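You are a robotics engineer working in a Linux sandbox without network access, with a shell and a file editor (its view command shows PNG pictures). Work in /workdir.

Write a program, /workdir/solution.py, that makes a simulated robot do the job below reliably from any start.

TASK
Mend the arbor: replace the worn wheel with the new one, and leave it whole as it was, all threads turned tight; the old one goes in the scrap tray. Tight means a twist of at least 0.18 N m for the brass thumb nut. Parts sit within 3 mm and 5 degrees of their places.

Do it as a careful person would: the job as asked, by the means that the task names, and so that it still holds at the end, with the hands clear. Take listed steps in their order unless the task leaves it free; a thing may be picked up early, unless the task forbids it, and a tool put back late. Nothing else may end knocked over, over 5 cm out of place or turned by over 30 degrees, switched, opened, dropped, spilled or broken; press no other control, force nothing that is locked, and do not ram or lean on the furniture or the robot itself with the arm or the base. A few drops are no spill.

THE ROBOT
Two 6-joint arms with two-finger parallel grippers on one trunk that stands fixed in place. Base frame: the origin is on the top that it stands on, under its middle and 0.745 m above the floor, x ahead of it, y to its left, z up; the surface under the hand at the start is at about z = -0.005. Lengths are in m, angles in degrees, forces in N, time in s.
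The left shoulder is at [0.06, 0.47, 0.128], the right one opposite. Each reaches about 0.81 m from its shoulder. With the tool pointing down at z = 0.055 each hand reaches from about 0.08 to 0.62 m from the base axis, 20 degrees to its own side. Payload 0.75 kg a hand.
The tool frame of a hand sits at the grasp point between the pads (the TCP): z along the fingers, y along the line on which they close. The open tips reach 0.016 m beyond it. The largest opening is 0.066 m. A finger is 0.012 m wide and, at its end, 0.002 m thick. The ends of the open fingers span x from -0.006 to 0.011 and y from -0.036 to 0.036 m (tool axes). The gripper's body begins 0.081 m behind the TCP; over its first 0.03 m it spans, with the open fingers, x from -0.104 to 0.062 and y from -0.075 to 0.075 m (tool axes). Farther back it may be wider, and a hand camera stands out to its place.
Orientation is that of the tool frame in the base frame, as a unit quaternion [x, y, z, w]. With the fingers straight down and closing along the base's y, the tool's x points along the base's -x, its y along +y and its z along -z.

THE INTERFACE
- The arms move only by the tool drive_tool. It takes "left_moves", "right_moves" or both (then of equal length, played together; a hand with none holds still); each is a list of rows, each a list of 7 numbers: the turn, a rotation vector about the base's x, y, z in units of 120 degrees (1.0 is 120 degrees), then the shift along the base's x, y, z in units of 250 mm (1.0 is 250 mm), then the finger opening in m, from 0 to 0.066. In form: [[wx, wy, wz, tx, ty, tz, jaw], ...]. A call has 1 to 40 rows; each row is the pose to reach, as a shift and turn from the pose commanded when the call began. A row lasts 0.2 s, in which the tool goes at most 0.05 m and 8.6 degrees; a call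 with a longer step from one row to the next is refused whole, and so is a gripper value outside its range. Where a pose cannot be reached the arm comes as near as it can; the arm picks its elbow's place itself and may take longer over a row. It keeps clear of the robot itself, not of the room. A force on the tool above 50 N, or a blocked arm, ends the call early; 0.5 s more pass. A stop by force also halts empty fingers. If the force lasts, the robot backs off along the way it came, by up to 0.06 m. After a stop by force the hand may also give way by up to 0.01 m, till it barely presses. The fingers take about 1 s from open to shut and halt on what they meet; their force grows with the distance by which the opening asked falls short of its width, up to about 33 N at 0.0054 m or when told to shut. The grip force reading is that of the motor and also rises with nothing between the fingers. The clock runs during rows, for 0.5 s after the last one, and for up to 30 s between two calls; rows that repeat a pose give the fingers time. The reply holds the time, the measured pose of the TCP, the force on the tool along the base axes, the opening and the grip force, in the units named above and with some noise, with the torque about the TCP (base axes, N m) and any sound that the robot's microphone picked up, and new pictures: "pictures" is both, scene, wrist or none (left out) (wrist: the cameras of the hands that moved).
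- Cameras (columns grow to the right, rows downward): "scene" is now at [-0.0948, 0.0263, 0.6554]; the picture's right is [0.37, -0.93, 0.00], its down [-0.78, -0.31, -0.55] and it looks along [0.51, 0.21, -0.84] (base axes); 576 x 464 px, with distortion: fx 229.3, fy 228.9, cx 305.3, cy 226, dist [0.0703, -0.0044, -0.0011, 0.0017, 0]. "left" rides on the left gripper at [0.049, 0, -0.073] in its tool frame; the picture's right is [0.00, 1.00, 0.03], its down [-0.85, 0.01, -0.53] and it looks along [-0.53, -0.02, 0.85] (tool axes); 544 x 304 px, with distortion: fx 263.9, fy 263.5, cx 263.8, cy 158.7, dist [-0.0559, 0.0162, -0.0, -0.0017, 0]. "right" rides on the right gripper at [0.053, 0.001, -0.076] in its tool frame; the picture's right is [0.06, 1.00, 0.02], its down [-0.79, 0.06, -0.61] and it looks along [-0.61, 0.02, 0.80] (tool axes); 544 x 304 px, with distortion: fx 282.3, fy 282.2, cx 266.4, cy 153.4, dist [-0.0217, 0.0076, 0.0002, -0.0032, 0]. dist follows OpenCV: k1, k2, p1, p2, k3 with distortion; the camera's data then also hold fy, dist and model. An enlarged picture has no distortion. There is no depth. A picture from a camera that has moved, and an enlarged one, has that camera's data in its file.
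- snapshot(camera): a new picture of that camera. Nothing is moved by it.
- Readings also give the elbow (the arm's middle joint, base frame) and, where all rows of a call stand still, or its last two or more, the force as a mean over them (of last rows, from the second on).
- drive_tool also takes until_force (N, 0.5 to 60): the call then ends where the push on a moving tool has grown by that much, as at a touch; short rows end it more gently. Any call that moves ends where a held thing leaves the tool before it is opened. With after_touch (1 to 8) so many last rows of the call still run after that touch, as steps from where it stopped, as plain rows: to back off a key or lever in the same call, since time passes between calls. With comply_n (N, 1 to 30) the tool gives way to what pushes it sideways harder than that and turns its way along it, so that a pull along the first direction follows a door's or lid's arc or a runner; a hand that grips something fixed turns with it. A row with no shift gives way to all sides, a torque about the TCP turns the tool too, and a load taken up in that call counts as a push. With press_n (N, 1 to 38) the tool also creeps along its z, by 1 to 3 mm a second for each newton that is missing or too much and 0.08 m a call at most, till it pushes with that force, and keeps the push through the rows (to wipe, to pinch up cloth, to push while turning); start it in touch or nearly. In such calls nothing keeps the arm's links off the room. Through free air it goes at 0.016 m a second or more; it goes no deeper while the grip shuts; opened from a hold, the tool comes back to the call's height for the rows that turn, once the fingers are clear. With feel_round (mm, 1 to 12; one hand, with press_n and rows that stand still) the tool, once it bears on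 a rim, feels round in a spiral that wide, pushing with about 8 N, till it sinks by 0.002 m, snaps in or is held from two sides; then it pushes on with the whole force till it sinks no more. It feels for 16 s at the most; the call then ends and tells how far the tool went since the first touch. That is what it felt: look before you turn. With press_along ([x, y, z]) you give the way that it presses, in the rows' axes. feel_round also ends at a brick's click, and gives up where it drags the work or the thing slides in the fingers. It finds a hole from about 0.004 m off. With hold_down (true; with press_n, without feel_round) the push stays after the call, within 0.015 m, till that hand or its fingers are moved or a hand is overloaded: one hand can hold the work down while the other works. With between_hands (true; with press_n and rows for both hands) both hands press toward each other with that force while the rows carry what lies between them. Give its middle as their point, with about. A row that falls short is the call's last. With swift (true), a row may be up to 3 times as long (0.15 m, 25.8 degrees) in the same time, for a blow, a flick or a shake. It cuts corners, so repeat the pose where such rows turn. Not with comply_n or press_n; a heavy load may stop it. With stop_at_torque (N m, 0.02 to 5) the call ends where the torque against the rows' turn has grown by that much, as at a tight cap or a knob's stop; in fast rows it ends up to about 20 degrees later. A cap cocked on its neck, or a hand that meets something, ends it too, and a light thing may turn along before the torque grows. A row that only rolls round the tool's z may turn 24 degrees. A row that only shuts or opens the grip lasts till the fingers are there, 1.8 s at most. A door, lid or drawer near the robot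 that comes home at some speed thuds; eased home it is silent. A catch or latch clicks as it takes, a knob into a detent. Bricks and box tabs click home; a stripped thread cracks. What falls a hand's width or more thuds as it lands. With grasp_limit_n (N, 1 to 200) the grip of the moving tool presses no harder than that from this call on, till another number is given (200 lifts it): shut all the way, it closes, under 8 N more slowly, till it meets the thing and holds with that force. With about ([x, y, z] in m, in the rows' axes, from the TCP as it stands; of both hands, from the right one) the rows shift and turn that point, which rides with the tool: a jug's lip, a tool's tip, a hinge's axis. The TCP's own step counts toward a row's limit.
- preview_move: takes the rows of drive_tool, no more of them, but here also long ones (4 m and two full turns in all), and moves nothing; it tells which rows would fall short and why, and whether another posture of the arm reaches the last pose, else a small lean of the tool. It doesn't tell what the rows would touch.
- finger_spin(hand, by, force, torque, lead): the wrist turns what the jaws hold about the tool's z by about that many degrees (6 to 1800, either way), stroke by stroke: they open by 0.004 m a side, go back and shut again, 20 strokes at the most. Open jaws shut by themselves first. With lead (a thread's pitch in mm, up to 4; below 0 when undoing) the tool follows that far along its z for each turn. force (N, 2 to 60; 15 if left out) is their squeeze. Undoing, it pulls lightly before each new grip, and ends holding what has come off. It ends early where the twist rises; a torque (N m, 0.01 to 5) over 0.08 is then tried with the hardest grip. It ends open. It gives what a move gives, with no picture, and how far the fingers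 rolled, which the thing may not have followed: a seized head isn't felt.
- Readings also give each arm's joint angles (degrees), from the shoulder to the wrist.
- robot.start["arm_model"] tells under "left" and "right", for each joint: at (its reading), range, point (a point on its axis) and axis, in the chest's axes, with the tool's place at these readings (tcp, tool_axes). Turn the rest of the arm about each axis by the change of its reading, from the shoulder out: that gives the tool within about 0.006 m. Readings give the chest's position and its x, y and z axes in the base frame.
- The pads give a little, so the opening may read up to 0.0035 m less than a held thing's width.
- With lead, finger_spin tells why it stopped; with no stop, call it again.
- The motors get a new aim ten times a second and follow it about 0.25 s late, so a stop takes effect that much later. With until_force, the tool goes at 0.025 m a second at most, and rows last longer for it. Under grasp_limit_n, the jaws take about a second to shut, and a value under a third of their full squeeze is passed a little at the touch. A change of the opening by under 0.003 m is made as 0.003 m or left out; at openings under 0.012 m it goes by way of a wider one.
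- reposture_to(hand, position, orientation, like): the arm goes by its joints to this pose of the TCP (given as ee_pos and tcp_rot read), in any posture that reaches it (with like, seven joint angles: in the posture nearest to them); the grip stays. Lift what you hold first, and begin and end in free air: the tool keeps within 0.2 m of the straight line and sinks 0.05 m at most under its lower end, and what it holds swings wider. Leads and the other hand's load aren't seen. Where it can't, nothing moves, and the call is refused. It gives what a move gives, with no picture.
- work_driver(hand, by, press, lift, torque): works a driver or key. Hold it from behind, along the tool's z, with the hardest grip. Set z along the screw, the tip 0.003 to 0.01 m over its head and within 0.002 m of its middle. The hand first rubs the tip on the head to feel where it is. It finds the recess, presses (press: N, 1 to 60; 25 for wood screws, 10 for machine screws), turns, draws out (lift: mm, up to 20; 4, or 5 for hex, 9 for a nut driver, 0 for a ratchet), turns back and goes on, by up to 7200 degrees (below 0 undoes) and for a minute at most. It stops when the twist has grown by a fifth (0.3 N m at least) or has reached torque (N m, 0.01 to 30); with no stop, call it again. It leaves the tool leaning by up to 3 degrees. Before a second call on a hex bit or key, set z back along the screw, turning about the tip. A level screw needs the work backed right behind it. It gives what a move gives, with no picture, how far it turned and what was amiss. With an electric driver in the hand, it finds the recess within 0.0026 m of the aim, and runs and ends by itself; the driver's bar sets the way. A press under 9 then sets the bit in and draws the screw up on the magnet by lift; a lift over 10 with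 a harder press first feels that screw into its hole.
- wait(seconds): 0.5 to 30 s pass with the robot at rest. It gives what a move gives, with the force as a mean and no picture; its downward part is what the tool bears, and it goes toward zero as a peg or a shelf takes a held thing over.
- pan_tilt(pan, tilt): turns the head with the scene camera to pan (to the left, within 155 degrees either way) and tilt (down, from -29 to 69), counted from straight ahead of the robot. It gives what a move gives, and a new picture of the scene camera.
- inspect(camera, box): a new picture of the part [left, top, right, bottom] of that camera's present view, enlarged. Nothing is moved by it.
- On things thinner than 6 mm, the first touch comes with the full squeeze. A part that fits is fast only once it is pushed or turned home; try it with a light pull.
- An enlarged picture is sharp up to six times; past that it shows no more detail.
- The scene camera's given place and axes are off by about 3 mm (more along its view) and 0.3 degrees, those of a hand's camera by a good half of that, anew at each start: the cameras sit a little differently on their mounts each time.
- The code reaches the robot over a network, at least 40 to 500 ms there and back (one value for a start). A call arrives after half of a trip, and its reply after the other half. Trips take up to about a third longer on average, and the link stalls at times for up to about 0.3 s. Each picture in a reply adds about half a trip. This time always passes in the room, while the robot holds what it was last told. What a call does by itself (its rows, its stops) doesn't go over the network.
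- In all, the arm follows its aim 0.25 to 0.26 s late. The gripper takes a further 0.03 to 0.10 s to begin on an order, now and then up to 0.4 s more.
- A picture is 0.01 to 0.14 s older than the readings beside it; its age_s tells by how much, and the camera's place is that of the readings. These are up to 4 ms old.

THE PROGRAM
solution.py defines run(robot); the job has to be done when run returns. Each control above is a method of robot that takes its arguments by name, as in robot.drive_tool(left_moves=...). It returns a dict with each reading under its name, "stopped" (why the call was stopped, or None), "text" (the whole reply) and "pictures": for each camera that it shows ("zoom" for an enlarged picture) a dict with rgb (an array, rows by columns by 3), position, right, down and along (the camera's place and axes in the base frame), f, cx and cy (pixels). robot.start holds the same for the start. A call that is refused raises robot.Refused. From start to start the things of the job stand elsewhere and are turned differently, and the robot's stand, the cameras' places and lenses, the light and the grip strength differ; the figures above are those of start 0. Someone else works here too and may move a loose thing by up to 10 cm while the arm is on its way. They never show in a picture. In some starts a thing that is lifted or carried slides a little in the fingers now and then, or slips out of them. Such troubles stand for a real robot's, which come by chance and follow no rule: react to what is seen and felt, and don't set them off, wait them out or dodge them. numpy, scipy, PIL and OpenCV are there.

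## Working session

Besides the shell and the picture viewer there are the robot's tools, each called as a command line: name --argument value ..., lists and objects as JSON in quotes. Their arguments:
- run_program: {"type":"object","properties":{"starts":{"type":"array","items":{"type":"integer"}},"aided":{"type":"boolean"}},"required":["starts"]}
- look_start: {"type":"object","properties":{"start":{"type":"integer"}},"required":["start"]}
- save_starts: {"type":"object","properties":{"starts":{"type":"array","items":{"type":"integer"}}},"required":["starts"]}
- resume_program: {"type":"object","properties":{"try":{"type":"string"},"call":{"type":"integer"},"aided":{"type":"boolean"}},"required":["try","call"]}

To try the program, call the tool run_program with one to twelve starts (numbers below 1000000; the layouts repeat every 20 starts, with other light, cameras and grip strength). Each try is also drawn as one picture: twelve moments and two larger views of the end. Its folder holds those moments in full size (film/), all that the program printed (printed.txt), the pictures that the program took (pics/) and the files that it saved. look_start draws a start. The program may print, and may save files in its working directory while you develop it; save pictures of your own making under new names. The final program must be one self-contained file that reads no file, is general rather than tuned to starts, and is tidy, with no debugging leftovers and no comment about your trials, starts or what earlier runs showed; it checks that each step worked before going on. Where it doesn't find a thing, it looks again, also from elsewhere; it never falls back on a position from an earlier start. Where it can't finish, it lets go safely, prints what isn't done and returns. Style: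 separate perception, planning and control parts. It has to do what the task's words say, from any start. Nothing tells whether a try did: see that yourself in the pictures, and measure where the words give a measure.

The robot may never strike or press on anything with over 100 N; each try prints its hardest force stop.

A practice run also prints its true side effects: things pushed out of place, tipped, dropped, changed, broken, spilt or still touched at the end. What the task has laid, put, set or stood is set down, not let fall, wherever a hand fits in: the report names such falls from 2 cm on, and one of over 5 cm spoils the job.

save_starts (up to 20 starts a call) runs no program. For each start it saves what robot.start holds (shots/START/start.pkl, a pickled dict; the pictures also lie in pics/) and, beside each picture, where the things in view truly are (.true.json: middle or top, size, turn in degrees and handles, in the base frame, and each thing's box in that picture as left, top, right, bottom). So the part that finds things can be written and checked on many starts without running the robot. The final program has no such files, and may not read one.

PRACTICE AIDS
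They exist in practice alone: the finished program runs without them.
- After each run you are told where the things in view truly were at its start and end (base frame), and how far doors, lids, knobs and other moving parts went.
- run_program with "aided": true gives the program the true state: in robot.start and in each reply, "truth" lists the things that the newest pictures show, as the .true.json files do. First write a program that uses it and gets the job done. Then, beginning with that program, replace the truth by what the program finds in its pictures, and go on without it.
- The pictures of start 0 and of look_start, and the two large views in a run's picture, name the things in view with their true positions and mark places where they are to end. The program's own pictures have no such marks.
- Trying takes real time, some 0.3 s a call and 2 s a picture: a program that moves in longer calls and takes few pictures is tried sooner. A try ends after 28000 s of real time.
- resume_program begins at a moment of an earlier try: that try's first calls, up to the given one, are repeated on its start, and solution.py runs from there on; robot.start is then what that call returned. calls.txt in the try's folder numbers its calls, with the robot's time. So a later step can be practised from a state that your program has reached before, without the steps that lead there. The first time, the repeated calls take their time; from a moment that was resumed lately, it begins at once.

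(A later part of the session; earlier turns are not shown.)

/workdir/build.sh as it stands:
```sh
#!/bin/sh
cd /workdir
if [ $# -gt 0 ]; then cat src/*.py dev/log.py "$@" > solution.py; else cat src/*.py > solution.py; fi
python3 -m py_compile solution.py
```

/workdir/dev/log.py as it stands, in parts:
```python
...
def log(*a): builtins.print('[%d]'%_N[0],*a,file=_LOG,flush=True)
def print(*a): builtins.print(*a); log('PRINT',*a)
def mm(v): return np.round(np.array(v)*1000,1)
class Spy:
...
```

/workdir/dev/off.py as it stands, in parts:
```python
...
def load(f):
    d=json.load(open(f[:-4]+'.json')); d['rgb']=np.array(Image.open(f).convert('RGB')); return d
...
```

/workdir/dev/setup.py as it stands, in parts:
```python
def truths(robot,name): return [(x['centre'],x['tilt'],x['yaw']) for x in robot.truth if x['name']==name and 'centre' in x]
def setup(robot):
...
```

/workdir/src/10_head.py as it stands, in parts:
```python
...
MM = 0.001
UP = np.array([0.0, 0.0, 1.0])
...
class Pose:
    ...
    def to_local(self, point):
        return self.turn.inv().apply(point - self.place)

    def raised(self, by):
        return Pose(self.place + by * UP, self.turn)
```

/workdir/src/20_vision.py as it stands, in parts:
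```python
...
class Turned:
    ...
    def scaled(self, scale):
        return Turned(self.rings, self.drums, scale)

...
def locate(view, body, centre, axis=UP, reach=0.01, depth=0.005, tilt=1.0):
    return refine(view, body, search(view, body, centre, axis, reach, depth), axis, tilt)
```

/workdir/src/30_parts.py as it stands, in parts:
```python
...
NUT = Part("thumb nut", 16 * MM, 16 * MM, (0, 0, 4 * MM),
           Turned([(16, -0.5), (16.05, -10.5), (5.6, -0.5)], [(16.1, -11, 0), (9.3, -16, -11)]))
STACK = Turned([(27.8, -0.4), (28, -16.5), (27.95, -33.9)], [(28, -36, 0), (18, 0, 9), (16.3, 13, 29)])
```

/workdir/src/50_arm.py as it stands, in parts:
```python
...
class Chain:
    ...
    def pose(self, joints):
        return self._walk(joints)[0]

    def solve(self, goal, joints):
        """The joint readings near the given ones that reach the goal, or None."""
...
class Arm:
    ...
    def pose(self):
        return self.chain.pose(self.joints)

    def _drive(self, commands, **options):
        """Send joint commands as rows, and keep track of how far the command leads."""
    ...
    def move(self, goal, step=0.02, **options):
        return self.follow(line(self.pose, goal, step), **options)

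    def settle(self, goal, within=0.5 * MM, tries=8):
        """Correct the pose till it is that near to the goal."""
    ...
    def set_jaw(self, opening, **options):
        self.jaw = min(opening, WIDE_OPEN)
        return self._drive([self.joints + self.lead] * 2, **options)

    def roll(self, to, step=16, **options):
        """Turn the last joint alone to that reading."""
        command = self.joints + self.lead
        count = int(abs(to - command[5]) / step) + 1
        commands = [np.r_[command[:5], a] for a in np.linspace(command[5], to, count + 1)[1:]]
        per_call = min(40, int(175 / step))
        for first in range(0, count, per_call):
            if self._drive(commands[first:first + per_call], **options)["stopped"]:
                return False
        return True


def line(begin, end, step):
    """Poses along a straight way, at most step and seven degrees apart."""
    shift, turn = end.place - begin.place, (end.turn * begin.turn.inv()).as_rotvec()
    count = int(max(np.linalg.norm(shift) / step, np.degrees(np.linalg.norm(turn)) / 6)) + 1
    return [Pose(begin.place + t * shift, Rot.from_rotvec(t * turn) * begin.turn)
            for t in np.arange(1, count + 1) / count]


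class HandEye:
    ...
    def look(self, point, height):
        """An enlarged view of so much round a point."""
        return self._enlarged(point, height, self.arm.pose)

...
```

```bash
cd /workdir && cat dev/log.py dev/setup.py dev/e7.py dev/off.py mont.py
```

```text
# ---- dev logging
import builtins, pickle
np.set_printoptions(precision=4,suppress=True,linewidth=200)
_LOG=open('log.txt','w'); _VIEWS=[]; _N=[0]
def log(*a): builtins.print('[%d]'%_N[0],*a,file=_LOG,flush=True)
def print(*a): builtins.print(*a); log('PRINT',*a)
def mm(v): return np.round(np.array(v)*1000,1)
class Spy:
    def __init__(s,r): s.r=r; s.start=r.start; s.Refused=r.Refused; s.truth=r.start.get('truth')
    def __getattr__(s,n):
        def call(**kw):
            o=getattr(s.r,n)(**kw); _N[0]+=1
            if o.get('truth'): s.truth=o['truth']
            extra=[l for l in o['text'].split('\n') if not l.startswith(('left_','right_','chest','head pan','clock','left joints','right joints')) and 'has an f' not in l]
            if 'left_ee_pos' in o:
                log(' ',n,{k:(len(v) if k.endswith('moves') else v) for k,v in kw.items()},'t',o['clock'],mm(o['left_ee_pos']),'F',o['left_contact_force'],'M',o['left_torque'],'w',o['left_width'],o['left_grasp_force'],'J6',o['left_joint angles'][-1],'STOP '+str(o['stopped']) if o['stopped'] else '',*extra)
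            return o
        return call
_locate=locate
def locate(view,body,centre,axis=UP,**kw):
    fit=_locate(view,body,centre,axis,**kw)
    k=len(_VIEWS); _VIEWS.append(0)
    log('fit',k,'at',mm(fit.centre),'off',mm(fit.centre-centre),'tilt',np.round(np.degrees(fit.axis[:2]),2),'sup %.2f'%fit.support)
    im=view.rgb.copy()
    for p in outline(view,body,fit.centre,fit.axis)[1][::2]: im[int(round(p[1])),int(round(p[0]))]=(0,255,0)
    cv2.imwrite('fit%03d.jpg'%k,im[...,::-1],[cv2.IMWRITE_JPEG_QUALITY,93])
    pickle.dump(dict(png=cv2.imencode('.png',view.rgb)[1],origin=view.origin,axes=view.axes,lens=view.lens,dist=view.dist,body=body.__dict__,centre=centre,axis=axis,kw=kw,fit=fit.__dict__,call=_N[0]),open('fit%03d.pkl'%k,'wb'))
    return fit
_follow=Arm.follow
def follow(self,poses,**kw):
    ok=_follow(self,poses,**kw); log('     goal',mm(poses[-1].place),'err',mm(self.pose.place-poses[-1].place),np.round((self.pose.turn*poses[-1].turn.inv()).as_rotvec(degrees=True),1)); return ok
Arm.follow=follow
def truths(robot,name): return [(x['centre'],x['tilt'],x['yaw']) for x in robot.truth if x['name']==name and 'centre' in x]
def setup(robot):
    T={x['name']:x for x in robot.truth if 'centre' in x}
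    arm=Arm(robot,'left'); eye=HandEye(arm)
    s=T['felt wheel']['size'][0]/0.056
    top=np.r_[T['felt wheel']['centre'][:2],T['felt wheel']['foot_top_z'][1]]
    new=np.r_[T['new wheel']['centre'][:2],T['new wheel']['foot_top_z'][1]]
    def over(p,yaw,local):
        R=pointing_down(yaw); return Pose(p-R.apply(local),R)
    d=top-arm.chain.shoulder; yaw0=np.degrees(np.arctan2(d[1],d[0]))
    for i,(dy,local) in enumerate(((60,(-0.06,0,0.11)),(110,(-0.04,0,0.08)),(30,(-0.08,0,0.08)),(-60,(-0.05,0,0.08)),(0,(-0.03,0,0.07)))):
        arm.move(over(top,yaw0+dy,local),step=0.035)
        if i==0: log('register',eye.register())
        v=eye.look(top,0.11)
        fit=locate(v,STACK.scaled(s),top,reach=0.03 if i==0 else 0.015,depth=0.015 if i==0 else 0.006,tilt=10)
        assert fit.support>0.6
        eye.add_sighting('arbor',top,fit,s,0.2); s,L=eye.calibrate(s); top=L['arbor']
        log('cal',s,mm(top),arm.chain.offsets,mm(arm.chain.shift))
    log(np.round(eye.last_misfit,1))
    return T,arm,eye,s,top,new,over,yaw0
def run(robot):
    robot=Spy(robot)
    T,arm,eye,s,top,new,over,yaw0=setup(robot)
    def see(p,tilt=0.2):
        f=locate(eye.look(p,0.07),NUT.body.scaled(s),p,tilt=tilt)
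        log('   local',mm(arm.pose.to_local(f.centre)),truths(robot,'brass thumb nut'),truths(robot,'arbor shaft'),truths(robot,'felt wheel')); assert f.support>0.5
        return f.centre
    def at(p):
        x=arm.pose.turn.apply([-1,0,0]); return over(p,np.degrees(np.arctan2(x[1],x[0])),NUT.grip)
    p=see(top+0.027*s*UP)
    arm.jaw=0.048
    arm.move(at(p).raised(0.025))
    for i in range(16):
        arm.roll(160)
        g=at(np.r_[top[:2],p[2]]); arm.move(g,step=0.005); arm.settle(g,0.7*MM)
        arm.set_jaw(0,grasp_limit_n=25)
        arm.roll(-160)
        p=see(p); z=arm.pose.place[2]
        arm.move(at(np.r_[top[:2],z-NUT.grip[2]+0.005]),step=0.002,free=False)
        p2=see(p)
        if p2[2]-p[2]>0.003: break
        arm.move(at(np.r_[top[:2],z-NUT.grip[2]-0.003]),step=0.002,free=False)
        arm.set_jaw(0.044)
import json,pickle,glob,numpy as np
from PIL import Image
np.set_printoptions(precision=4,suppress=True,linewidth=200)
def load(f):
    d=json.load(open(f[:-4]+'.json')); d['rgb']=np.array(Image.open(f).convert('RGB')); return d
def tile(ims,out,cols=3):
    w=max(i.shape[1] for i in ims);h=max(i.shape[0] for i in ims); rows=(len(ims)+cols-1)//cols
    W=np.zeros((h*rows,w*cols,3),np.uint8)
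    for k,i in enumerate(ims): W[h*(k//cols):h*(k//cols)+i.shape[0],w*(k%cols):w*(k%cols)+i.shape[1]]=i
    Image.fromarray(W).save(out)
import sys
from PIL import Image, ImageDraw
def mont(files,out,cols=3,scale=1.0):
    ims=[Image.open(f).convert('RGB') for f in files]
    ims=[i.resize((int(i.width*scale),int(i.height*scale)),Image.LANCZOS) for i in ims]
    w=max(i.width for i in ims);h=max(i.height for i in ims)
    rows=(len(ims)+cols-1)//cols
    W=Image.new('RGB',(w*cols,h*rows))
    for k,(i,f) in enumerate(zip(ims,files)):
        W.paste(i,(w*(k%cols),h*(k//cols)))
        ImageDraw.Draw(W).text((w*(k%cols)+3,h*(k//cols)+3),f.split('/')[-1],fill=(0,255,0))
    W.save(out)
if __name__=='__main__':
    mont(sys.argv[4:],sys.argv[1],int(sys.argv[2]),float(sys.argv[3]))
```

```bash
cd /workdir && ls runs/011_start1 | head -30; sed -n 1,90p runs/011_start1/log.txt | cut -c1-260; python3 -c "
import json
for x in json.load(open('shots/1/pics/000_scene.true.json')): print(x)
" 2>&1 | cut -c1-330 | head -40
```

```text
calls.txt
film
film.png
fit000.jpg
fit000.pkl
fit001.jpg
fit001.pkl
fit002.jpg
fit002.pkl
fit003.jpg
fit003.pkl
fit004.jpg
fit004.pkl
fit005.jpg
fit005.pkl
fit006.jpg
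fit006.pkl
fit007.jpg
fit007.pkl
fit008.jpg
fit008.pkl
fit009.jpg
fit009.pkl
fit010.jpg
fit010.pkl
log.txt
pics
printed.txt
solution.py
[1]   drive_tool {'left_moves': 9} t 2.4 [186.  150.2 197.3] F [-1.2, 4.4, -3.5] M [0.05, 0.06, -0.04] w 0.0659 0.0 J6 67.6 
[1]      goal [184.  149.2 199. ] err [ 2.   1.  -1.7] [ 0.4  0.6 -0.3]
[2] fit 0 at [ 1.1  1.8 -0.6] off [ 1.1  1.8 -0.6] tilt [ 0. -0.] sup 1.00
[2] register True
[3] fit 1 at [229.3 154.7  88.8] off [-14.7   5.7  -0.2] tilt [4.93 0.87] sup 0.98
[3] cal 0.9637960620185774 [244.7 149.6  90.6] [ 1.6835  0.2689  0.0584 -4.8911 -1.4162 -0.5165] [-2.  -1.6 -1.1]
[4]   drive_tool {'left_moves': 9} t 5.6 [213.  121.2 171.3] F [-3.2, 5.2, -1.4] M [0.06, -0.03, -0.1] w 0.0659 0.1 J6 115.5 
[4]      goal [218.9 119.  170.6] err [-1.  -1.  -3.4] [ 0.   0.3 -0. ]
[5] fit 2 at [245.9 149.6  89.7] off [ 1.2  0.1 -0.9] tilt [-0.38  0.35] sup 0.94
[5] cal 0.9735886071836848 [244.4 150.3  90.4] [ 1.8281 -0.0331  0.0766 -4.7642 -0.8493  0.6429] [-1.  -3.9 -1. ]
[6]   drive_tool {'left_moves': 14} t 9.3 [171.6 191.  172.3] F [2.4, -4.2, 0.4] M [-0.01, -0.07, 0.04] w 0.0659 0.0 J6 36.7 
[6]      goal [175.2 190.6 170.4] err [ 2.3 -2.8  0.1] [-0.4 -0.4  0.5]
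[7] fit 3 at [245.  148.4  89.9] off [ 0.7 -2.  -0.5] tilt [ 0.35 -0.27] sup 0.93
[7] cal 0.9626389779895498 [244.4 150.2  87.2] [ 1.7549  0.105   1.3122 -4.8673 -2.3719  0.7427] [-1.1 -3.6  1.3]
[8]   drive_tool {'left_moves': 16} t 13.4 [263.9 195.3 171.2] F [-3.5, 3.8, -2.0] M [-0.04, -0.05, 0.05] w 0.0659 0.1 J6 -68.1 
[8]      goal [269.5 193.5 167.2] err [-0.6  0.5 -2.6] [ 0.2 -0.6 -0. ]
[9] fit 4 at [243.3 150.3  86. ] off [-1.1  0.1 -1.1] tilt [ 0.06 -0.56] sup 0.97
[9] cal 0.960565187503652 [244.4 150.   88.2] [ 1.6155  0.1699  0.9176 -4.6795 -2.1582  0.8519] [-1.2 -2.9  0.6]
[10]   drive_tool {'left_moves': 10} t 16.4 [224.7 177.7 168.2] F [3.4, -3.3, 1.3] M [0.01, 0.05, -0.06] w 0.0659 0.1 J6 -1.8 
[10]      goal [229.5 176.  158.2] err [ 1.1 -0.4  4.3] [-0.2 -0.2 -0.3]
[11] fit 5 at [244.2 150.   87.9] off [-0.2 -0.  -0.3] tilt [ 0.25 -0.01] sup 0.93
[11] cal 0.9607049996604706 [244.5 150.   88.3] [ 1.6292  0.1727  0.8766 -4.7102 -2.1538  0.8889] [-1.3 -2.7  0.5]
[11] [ 1.1  0.2  0.9 -1.6 -0.7  0.3 -0.3 -0.5  0.1  0.   0.2  0.3 -0.1 -1.1  0.7  2.3  0.9  1.   0.8 -0.5 -0.3 -1.2  2.1  1.3 -0.1  1.   1.4  0.2 -0.4  0.1 -2.1  0.5 -1.7 -0.5 -0.1 -0.6  1.   0. ]
[12] fit 6 at [244.1 150.3 116.6] off [-0.4  0.3  2.4] tilt [0. 0.] sup 0.88
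[12]    local [-28.4  -0.9  46.2] [([0.244, 0.149, 0.109], 0, -90.0)] [([0.244, 0.149, 0.06], 0, -86.0)] [([0.244, 0.149, 0.08], 0, -86.0)]
[13]   drive_tool {'left_moves': 2} t 18.0 [238.2 152.9 150. ] F [-2.4, 4.0, -1.0] M [0.06, 0.01, -0.01] w 0.0481 0.0 J6 -1.6 
[13]      goal [244.1 150.3 145.6] err [-0.9  0.3 -1.3] [0.1 0.1 0. ]
[14]   drive_tool {'left_moves': 10} t 20.6 [238.8 150.3 150. ] F [0.4, 1.0, -0.1] M [0.07, -0.04, -0.05] w 0.0481 0.0 J6 144.8 
[15]   drive_tool {'left_moves': 1} t 21.4 [238.5 150.6 149.6] F [-1.0, 1.6, -0.9] M [-0.05, -0.04, -0.07] w 0.0481 0.0 J6 159.3 
[16]   drive_tool {'left_moves': 5} t 23.1 [240.6 151.4 126.6] F [-0.1, -0.6, 1.9] M [0.08, 0.01, 0.07] w 0.0481 0.1 J6 159.2 
[16]      goal [244.5 150.  120.6] err [ 0.5 -0.7  0.5] [-0.3 -0.1 -0. ]
[17]   drive_tool {'left_moves': 1} t 23.9 [240.2 152.2 125.4] F [0.8, -0.2, 2.0] M [-0.03, -0.05, -0.01] w 0.0481 0.1 J6 159.1 
[17]      goal [244.5 150.  120.6] err [ 0.2  0.1 -0.8] [-0.1  0.  -0.1]
[18]   drive_tool {'left_moves': 2, 'grasp_limit_n': 25} t 25.6 [239.6 153.1 125.1] F [-0.5, 2.5, 1.2] M [-0.13, -0.15, 0.01] w 0.0296 22.6 J6 159.4 
[19]   drive_tool {'left_moves': 10} t 28.2 [240.  151.  124.4] F [1.5, -2.7, 2.9] M [0.09, -0.02, 0.02] w 0.0296 23.0 J6 0.5 
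[20]   drive_tool {'left_moves': 10} t 30.8 [238.7 153.3 124.1] F [-0.4, 2.7, 0.1] M [-0.08, -0.14, 0.06] w 0.0296 22.8 J6 -159.5 
[21] fit 7 at [244.3 150.3 115.1] off [ 0.2  0.  -1.4] tilt [-0.  0.] sup 0.90
[21]    local [ 1.5 -0.   3.3] [([0.244, 0.15, 0.107], 0, -49.0)] [([0.244, 0.15, 0.06], 0, -87.0)] [([0.244, 0.15, 0.08], 0, -87.0)]
[22]   drive_tool {'left_moves': 3} t 32.3 [238.7 153.1 125.9] F [-0.7, -0.7, -6.8] M [-0.19, -0.07, -0.05] w 0.0296 22.5 J6 -159.4 
[22]      goal [244.5 150.  123.5] err [-1.3  1.1 -3.2] [0.1 0.4 0.1]
[23] fit 8 at [244.4 150.  117. ] off [ 0.1 -0.3  1.9] tilt [-0.  0.] sup 0.89
[23]    local [1.6 0.1 3.2] [([0.244, 0.15, 0.109], 0, -48.0)] [([0.244, 0.15, 0.062], 0, -87.0)] [([0.244, 0.15, 0.082], 0, -87.0)]
[24]   drive_tool {'left_moves': 3} t 33.8 [239.3 152.6 123.7] F [-0.9, 1.8, 9.9] M [0.28, 0.06, 0.02] w 0.0296 22.4 J6 -159.4 
[24]      goal [244.5 150.  115.5] err [-0.7  0.6  2.6] [ 0.1  0.4 -0. ]
[25]   drive_tool {'left_moves': 2} t 35.0 [240.7 151.8 120.7] F [1.0, 0.2, 1.1] M [0.03, 0.05, 0.0] w 0.0437 0.1 J6 -159.4 
[26]   drive_tool {'left_moves': 10} t 37.6 [240.8 152.3 116. ] F [2.1, -1.0, -0.1] M [-0.09, 0.03, -0.06] w 0.0437 0.0 J6 0.2 
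[27]   drive_tool {'left_moves': 10} t 40.2 [236.9 154.9 115.7] F [-3.1, 3.2, -0.5] M [0.01, -0.06, -0.09] w 0.0437 0.1 J6 159.5 
[28]   drive_tool {'left_moves': 2} t 41.3 [240.  152.5 123.3] F [-0.7, 0.8, -2.8] M [-0.04, -0.05, 0.05] w 0.0437 0.1 J6 159.5 
[28]      goal [244.5 150.  119.1] err [-0.   0.4 -1.4] [0.4 0.1 0.2]
[29]   drive_tool {'left_moves': 2, 'grasp_limit_n': 25} t 42.7 [240.3 152.6 124.6] F [-1.3, 1.2, 1.0] M [-0.13, -0.03, 0.04] w 0.0303 22.2 J6 159.3 
[30]   drive_tool {'left_moves': 10} t 45.3 [239.9 151.6 124.9] F [-0.5, -0.7, -0.5] M [-0.14, 0.1, 0.1] w 0.0303 22.0 J6 0.6 
[31]   drive_tool {'left_moves': 10} t 48.0 [239.6 152.8 124.7] F [-0.2, -0.9, 0.3] M [0.09, 0.04, 0.09] w 0.0303 22.0 J6 -159.4 
[32] fit 9 at [244.4 150.3 115.1] off [ 0.1 -0.  -0. ] tilt [0. 0.] sup 0.82
[32]    local [0.6 0.1 4. ] [([0.244, 0.15, 0.107], 0, -7.0)] [([0.244, 0.15, 0.061], 0, -87.0)] [([0.244, 0.15, 0.081], 0, -87.0)]
[33]   drive_tool {'left_moves': 3} t 49.4 [239.5 152.6 128.4] F [1.0, 0.2, -5.7] M [-0.08, -0.06, -0.06] w 0.0303 22.4 J6 -159.5 
[33]      goal [244.5 150.  124.1] err [-0.4  0.5 -1.3] [ 0.2  0.2 -0.1]
[34] fit 10 at [244.4 150.1 118.8] off [-0.  -0.2  3.7] tilt [-0.  0.] sup 0.81
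[34]    local [0.6 0.1 4. ] [([0.244, 0.15, 0.111], 0, -7.0)] [([0.244, 0.15, 0.065], 0, -87.0)] [([0.244, 0.15, 0.085], 0, -87.0)]
time_s
things
```

View /workdir/start0/pics/000_scene.png

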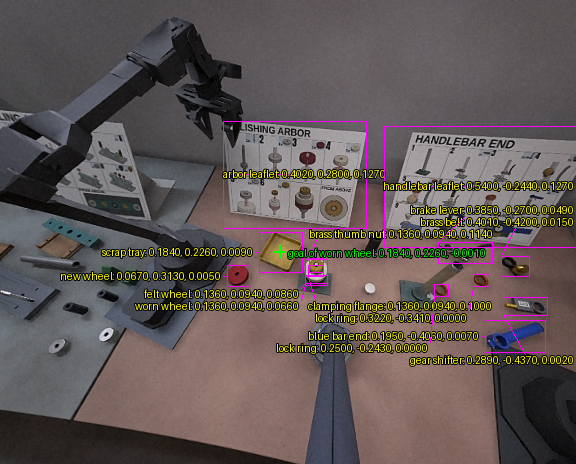

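```bash
cd /workdir && python3 -c "
import json,numpy as np
d=json.load(open('shots/1/pics/000_scene.true.json'))
for x in d['things']: print(x)
print()
for n in range(20):
    d=json.load(open(f'shots/{n}/pics/000_scene.true.json'))
    T={x['name']:x for x in d['things']}
    print(n,[(k[:6],T[k].get('foot_top_z')) for k in ('worn wheel','felt wheel','clamping flange','brass thumb nut','new wheel') if k in T], T['new wheel'].get('tilt'))
" | cut -c1-260
```

```text
{'name': 'new wheel', 'centre': [0.115, 0.278, 0.007], 'size': [0.054, 0.054, 0.017], 'yaw': 16.0, 'tilt': 0, 'foot_top_z': [-0.001, 0.016], 'box': [215, 245, 235, 264]}
{'name': 'felt wheel', 'centre': [0.244, 0.149, 0.08], 'size': [0.054, 0.054, 0.017], 'yaw': -86.0, 'tilt': 0, 'foot_top_z': [0.071, 0.089], 'box': [273, 209, 293, 227]}
{'name': 'clamping flange', 'centre': [0.244, 0.149, 0.093], 'size': [0.035, 0.035, 0.009], 'yaw': -86.0, 'tilt': 0, 'foot_top_z': [0.089, 0.098], 'box': [276, 212, 289, 221]}
{'name': 'brass thumb nut', 'centre': [0.244, 0.149, 0.109], 'size': [0.031, 0.031, 0.015], 'yaw': -90.0, 'tilt': 0, 'foot_top_z': [0.101, 0.116], 'box': [277, 205, 289, 217]}
{'name': 'worn wheel', 'centre': [0.244, 0.149, 0.063], 'size': [0.054, 0.054, 0.017], 'yaw': -86.0, 'tilt': 0, 'foot_top_z': [0.054, 0.071], 'box': [273, 220, 293, 230]}
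{'name': 'scrap tray', 'top': [0.305, 0.254, 0.002], 'size': [0.105, 0.105], 'yaw': 86.0}
{'name': 'gear shifter', 'centre': [0.32, -0.414, 0.006], 'size': [0.091, 0.033, 0.015], 'yaw': -89.0, 'tilt': 0, 'foot_top_z': [-0.001, 0.013], 'box': [472, 262, 514, 281]}
{'name': 'brass bell', 'centre': [0.427, -0.399, 0.019], 'size': [0.038, 0.058, 0.041], 'yaw': -143.0, 'tilt': 0, 'foot_top_z': [-0.001, 0.04], 'box': [473, 228, 496, 241]}
{'name': 'blue bar end', 'centre': [0.235, -0.329, 0.011], 'size': [0.143, 0.034, 0.025], 'yaw': -110.0, 'tilt': 1, 'foot_top_z': [-0.002, 0.024], 'box': [428, 269, 491, 311]}
{'name': 'lock ring', 'centre': [0.328, -0.315, 0.004], 'size': [0.033, 0.033, 0.011], 'yaw': -45.0, 'tilt': 0, 'foot_top_z': [-0.001, 0.009], 'box': [444, 250, 459, 263]}
{'name': 'scrap tray', 'centre': [0.305, 0.254, 0.011], 'size': [0.111, 0.111, 0.024], 'yaw': -94.0, 'tilt': 0, 'foot_top_z': [-0.001, 0.023], 'box': [235, 185, 281, 224]}
{'name': 'arbor leaflet', 'centre': [0.545, 0.285, 0.128], 'size': [0.41, 0.188, 0.259], 'yaw': -84.0, 'tilt': 0, 'foot_top_z': [-0.001, 0.257], 'box': [212, 62, 351, 182]}
{'name': 'brake lever', 'centre': [0.409, -0.199, 0.053], 'size': [0.091, 0.033, 0.109], 'yaw': -52.0, 'tilt': 0, 'foot_top_z': [-0.001, 0.108], 'box': [396, 195, 442, 226]}
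{'name': 'lock ring', 'centre': [0.333, -0.188, 0.004], 'size': [0.033, 0.033, 0.011], 'yaw': -97.0, 'tilt': 0, 'foot_top_z': [-0.001, 0.009], 'box': [397, 235, 410, 247]}
{'name': 'handlebar leaflet', 'centre': [0.594, -0.245, 0.128], 'size': [0.41, 0.188, 0.259], 'yaw': -86.0, 'tilt': 0, 'foot_top_z': [-0.001, 0.257], 'box': [364, 85, 575, 217]}

0 [('worn w', [0.057, 0.076]), ('felt w', [0.076, 0.095]), ('clampi', [0.095, 0.105]), ('brass ', [0.106, 0.123]), ('new wh', [-0.005, 0.015])] 0
1 [('worn w', [0.054, 0.071]), ('felt w', [0.071, 0.089]), ('clampi', [0.089, 0.098]), ('brass ', [0.101, 0.116]), ('new wh', [-0.001, 0.016])] 0
2 [('worn w', [0.054, 0.072]), ('felt w', [0.072, 0.09]), ('clampi', [0.09, 0.099]), ('brass ', [0.102, 0.118]), ('new wh', [-0.004, 0.015])] 0
3 [('worn w', [0.046, 0.063]), ('felt w', [0.063, 0.08]), ('clampi', [0.08, 0.088]), ('brass ', [0.091, 0.106]), ('new wh', [-0.006, 0.01])] 0
4 [('worn w', [0.051, 0.07]), ('felt w', [0.07, 0.089]), ('clampi', [0.089, 0.098]), ('brass ', [0.1, 0.117]), ('new wh', [-0.007, 0.011])] 0
5 [('worn w', [0.054, 0.074]), ('felt w', [0.074, 0.093]), ('clampi', [0.093, 0.103]), ('brass ', [0.107, 0.124]), ('new wh', [-0.007, 0.013])] 0
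6 [('worn w', [0.059, 0.078]), ('felt w', [0.078, 0.097]), ('clampi', [0.097, 0.107]), ('brass ', [0.107, 0.124]), ('new wh', [-0.001, 0.018])] 0
7 [('worn w', [0.047, 0.064]), ('felt w', [0.064, 0.081]), ('clampi', [0.081, 0.089]), ('brass ', [0.092, 0.107]), ('new wh', [-0.006, 0.011])] 0
8 [('worn w', [0.052, 0.071]), ('felt w', [0.071, 0.089]), ('clampi', [0.089, 0.098]), ('brass ', [0.099, 0.116]), ('new wh', [-0.006, 0.012])] 0
9 [('worn w', [0.054, 0.073]), ('felt w', [0.073, 0.091]), ('clampi', [0.091, 0.101]), ('brass ', [0.103, 0.12]), ('new wh', [-0.005, 0.013])] 0
10 [('worn w', [0.046, 0.063]), ('felt w', [0.064, 0.081]), ('clampi', [0.081, 0.089]), ('brass ', [0.091, 0.107]), ('new wh', [-0.009, 0.009])] 0
11 [('worn w', [0.051, 0.069]), ('felt w', [0.069, 0.088]), ('clampi', [0.088, 0.097]), ('brass ', [0.098, 0.114]), ('new wh', [-0.007, 0.011])] 0
12 [('worn w', [0.052, 0.069]), ('felt w', [0.069, 0.085]), ('clampi', [0.085, 0.094]), ('brass ', [0.097, 0.112]), ('new wh', [-0.001, 0.016])] 0
13 [('worn w', [0.048, 0.065]), ('felt w', [0.065, 0.082]), ('clampi', [0.082, 0.091]), ('brass ', [0.094, 0.109]), ('new wh', [-0.005, 0.012])] 0
14 [('worn w', [0.046, 0.063]), ('felt w', [0.063, 0.08]), ('clampi', [0.08, 0.089]), ('brass ', [0.089, 0.105]), ('new wh', [-0.008, 0.009])] 0
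15 [('worn w', [0.049, 0.067]), ('felt w', [0.067, 0.085]), ('clampi', [0.085, 0.094]), ('brass ', [0.094, 0.11]), ('new wh', [-0.008, 0.01])] 0
16 [('worn w', [0.059, 0.078]), ('felt w', [0.078, 0.096]), ('clampi', [0.096, 0.106]), ('brass ', [0.108, 0.125]), ('new wh', [-0.001, 0.018])] 0
17 [('worn w', [0.053, 0.07]), ('felt w', [0.07, 0.087]), ('clampi', [0.087, 0.095]), ('brass ', [0.097, 0.112]), ('new wh', [-0.001, 0.016])] 0
18 [('worn w', [0.047, 0.064]), ('felt w', [0.064, 0.082]), ('clampi', [0.082, 0.091]), ('brass ', [0.094, 0.11]), ('new wh', [-0.01, 0.008])] 0
19 [('worn w', [0.049, 0.067]), ('felt w', [0.067, 0.085]), ('clampi', [0.085, 0.094]), ('brass ', [0.095, 0.111]), ('new wh', [-0.008, 0.01])] 0
```

```bash
cd /workdir && python3 mont.py /tmp/m.png 4 0.75 $(for i in 0 1 2 3 4 5 6 7 8 9 10 11; do echo shots/$i/pics/000_scene.png; done) && ls pics runs/003_start1 runs/003_start1/pics runs/004_start1/pics
```

```text
pics:
a.png
b.png
m0.png
m1.png
m2.png
m3.png

runs/003_start1:
calls.txt
film
film.png
pics
printed.txt
solution.py

runs/003_start1/pics:
000_left.json
000_left.png
000_right.json
000_right.png
000_scene.json
000_scene.png
001_zoom.json
001_zoom.png
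002_zoom.json
002_zoom.png
003_zoom.json
003_zoom.png
004_zoom.json
004_zoom.png

runs/004_start1/pics:
000_left.json
000_left.png
000_right.json
000_right.png
000_scene.json
000_scene.png
001_left.json
001_left.png
001_scene.json
001_scene.png
002_left.json
002_left.png
004_left.json
004_left.png
005_zoom.json
005_zoom.png
008_left.json
008_left.png
009_zoom.json
009_zoom.png
011_left.json
011_left.png
012_zoom.json
012_zoom.png
015_left.json
015_left.png
016_zoom.json
016_zoom.png
018_left.json
018_left.png
063_zoom.json
063_zoom.png
```

View /tmp/m.png

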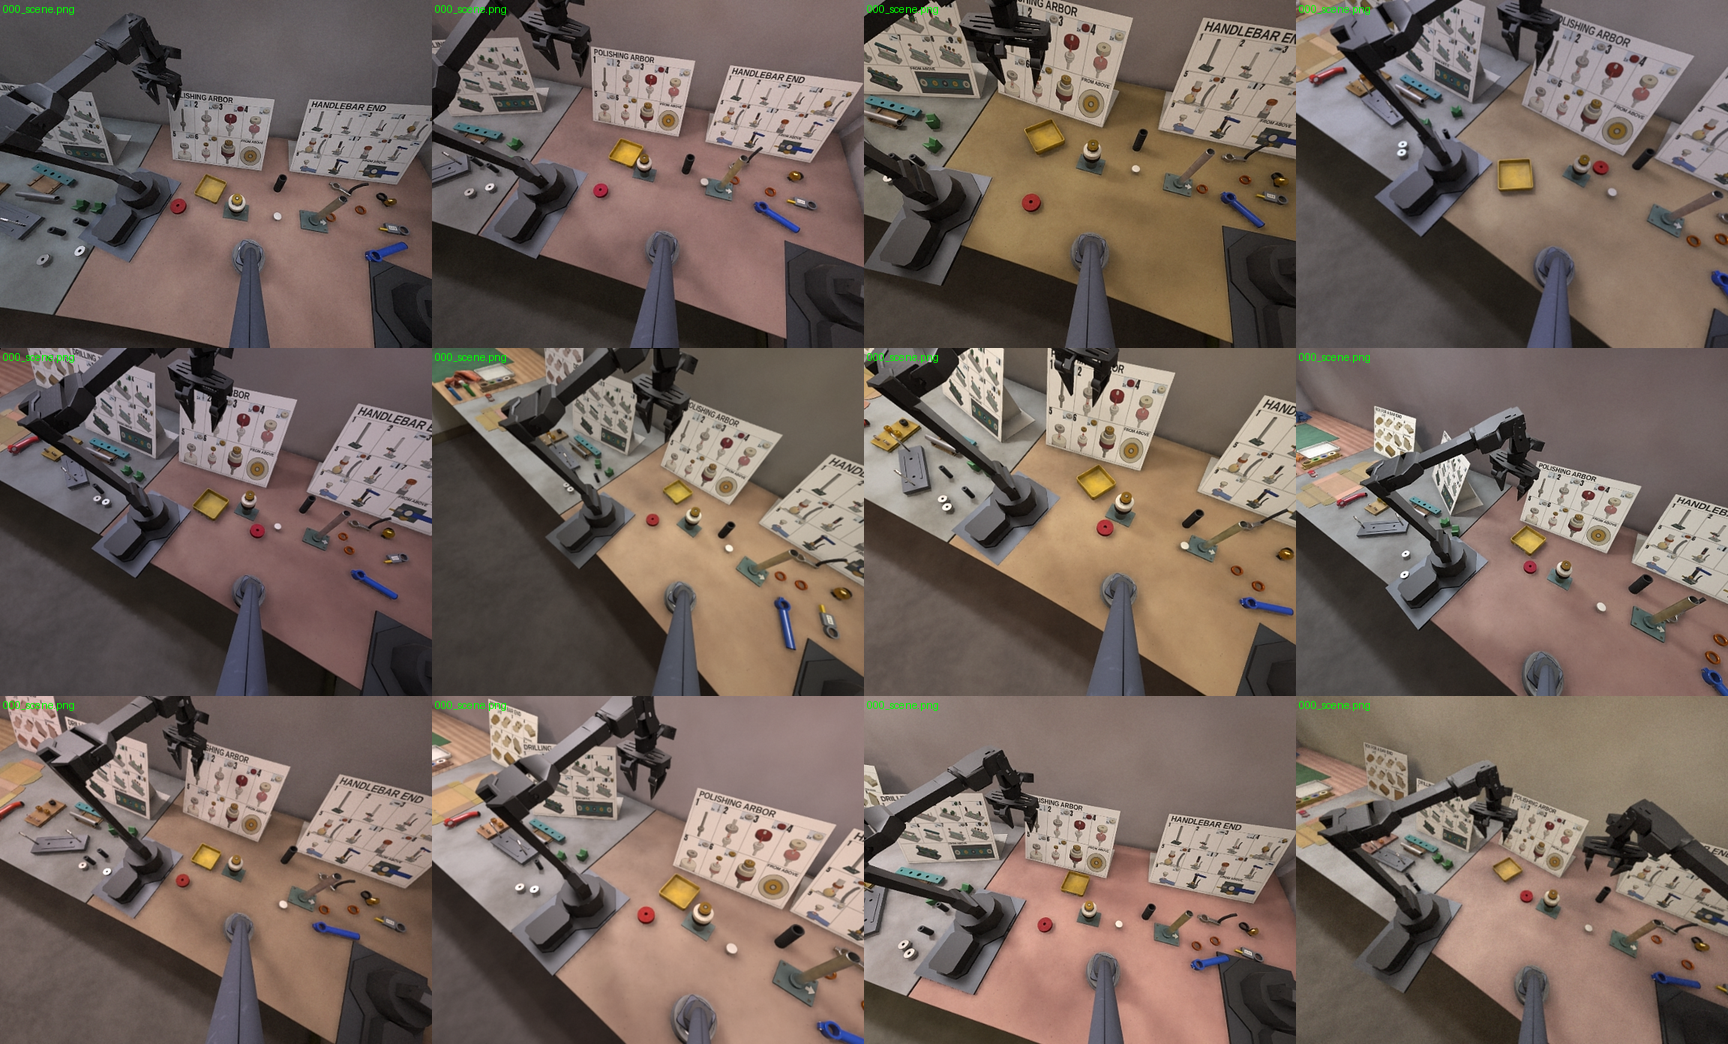

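```bash
cd /workdir && python3 - <<'E'
import re
p='src/50_arm.py'; s=open(p).read()
a=s.index('    def roll(self'); b=s.index('def line(')
s=s[:a]+'''    def roll(self, to, step=20, rise=0.0, **options):
        """Turn the last joint to that reading, while the others only raise the hand."""
        begin = self.joints + self.SAG
        begin[5] += self.lead[5]
        end = self.chain.solve(self.pose.raised(rise), self.joints) + self.SAG
        end[5] = to
        commands = np.linspace(begin, end, int(abs(to - begin[5]) / step) + 2)[1:]
        per_call = min(40, int(175 / step))
        if abs(self.lead - self.SAG)[:5].max() > 0.02:
            self._drive([begin])
        for first in range(0, len(commands), per_call):
            if self._drive(commands[first:first + per_call], **options)["stopped"]:
                return False
        return True


'''+s[b:]
open(p,'w').write(s)
E
cat > dev/e8.py <<'E'
def run(robot):
    robot=Spy(robot)
    T,arm,eye,s,top,new,over,yaw0=setup(robot)
    def see(p,tilt=0.2):
        v=eye.look(p-0.012*UP,0.095)
        f=locate(v,NUT.body.scaled(s),p,tilt=tilt)
        g=locate(v,STACK.scaled(s),top,tilt=tilt,reach=0.005)
        log('   SEE gap',mm(f.centre-g.centre),'local',mm(arm.pose.to_local(f.centre)),truths(robot,'brass thumb nut'),truths(robot,'arbor shaft'),truths(robot,'felt wheel')); assert f.support>0.5
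        return f.centre
    def at(p):
        x=arm.pose.turn.apply([-1,0,0]); return over(p,np.degrees(np.arctan2(x[1],x[0])),NUT.grip)
    p=see(top+0.027*s*UP)
    arm.jaw=0.046
    arm.move(at(p).raised(0.025))
    for i in range(4):
        arm.roll(160)
        g=at(np.r_[top[:2],p[2]]); arm.move(g,step=0.005); arm.settle(g,0.8*MM)
        arm.set_jaw(0,grasp_limit_n=12)
        ok=arm.roll(-160,step=8,rise=-0.002,stop_at_torque=0.12)
        p=see(p)
        if not ok:
            robot.wait(seconds=1)
            for lim in (12,20):
                arm.set_jaw(0,grasp_limit_n=lim)
                for k in range(8):
                    c=arm.joints+arm.lead; c[5]-=3; arm._drive([c,c,c])
                    if k%4==3: see(p)
            arm.set_jaw(0.046)
            break
        arm.set_jaw(0.046)
    last=0
    for i in range(18):
        arm.roll(-160)
        g=at(np.r_[top[:2],p[2]]); arm.settle(g,0.8*MM)
        arm.set_jaw(0,grasp_limit_n=33 if i==0 else 15)
        arm.roll(160,step=16)
        q=see(p)
        if q[2]-p[2]<0.0005 and i>1: break
        p=q
        arm.set_jaw(0.046)
    arm.move(arm.pose.raised(0.006),step=0.002,free=False)
    see(p+0.005*UP)
E
./build.sh dev/setup.py dev/e8.py
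```

```text
(no output)
```

run_program --starts '[1]' --aided true

```text
start 1: the program ran to its end; ended at 161 s after 110 calls; force stops 0; side effects: arbor nut is still touched; arbor nut was turned back after it was tightened; picture: runs/012_start1/film.png
truly, at the start (base frame, m): new wheel middle [0.115, 0.278, 0.007], turned 16.0 degrees; felt wheel middle [0.244, 0.149, 0.08], turned -86.0 degrees; clamping flange middle [0.244, 0.149, 0.093], turned -86.0 degrees; brass thumb nut middle [0.244, 0.149, 0.109], turned -90.0 degrees; worn wheel middle [0.244, 0.149, 0.063], turned -86.0 degrees; scrap tray top [0.305, 0.254, 0.002], turned 86.0 degrees; gear shifter middle [0.32, -0.414, 0.006], turned -89.0 degrees; brass bell middle [0.427, -0.399, 0.019], turned -143.0 degrees; blue bar end middle [0.235, -0.329, 0.011], turned -110.0 degrees; lock ring middle [0.328, -0.315, 0.004], turned -45.0 degrees; scrap tray middle [0.305, 0.254, 0.011], turned -94.0 degrees; arbor leaflet middle [0.545, 0.285, 0.128], turned -84.0 degrees; brake lever middle [0.409, -0.199, 0.053], turned -52.0 degrees; lock ring middle [0.333, -0.188, 0.004], turned -97.0 degrees; handlebar leaflet middle [0.594, -0.245, 0.128], turned -86.0 degrees
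truly, at the end (base frame, m): new wheel middle [0.115, 0.278, 0.007], turned 16.0 degrees; felt wheel middle [0.244, 0.15, 0.083], turned -86.0 degrees; clamping flange middle [0.244, 0.151, 0.097], turned -87.0 degrees; brass thumb nut middle [0.243, 0.151, 0.113], turned 151.0 degrees; worn wheel middle [0.244, 0.15, 0.066], turned -86.0 degrees; scrap tray top [0.305, 0.254, 0.002], turned 86.0 degrees; arbor shaft middle [0.244, 0.15, 0.063], turned -86.0 degrees; scrap tray middle [0.305, 0.254, 0.011], turned -94.0 degrees; rubber grip middle [0.313, -0.002, 0.048], turned -74.0 degrees; end plug middle [0.278, -0.079, 0.011], turned 86.0 degrees; gear shifter middle [0.32, -0.414, 0.006], turned -89.0 degrees; arbor leaflet middle [0.545, 0.285, 0.128], turned -84.0 degrees; brass bell middle [0.427, -0.399, 0.019], turned -143.0 degrees; blue bar end middle [0.235, -0.329, 0.011], turned -110.0 degrees; lock ring middle [0.328, -0.315, 0.004], turned -45.0 degrees; lock ring middle [0.333, -0.188, 0.004], turned -97.0 degrees
```

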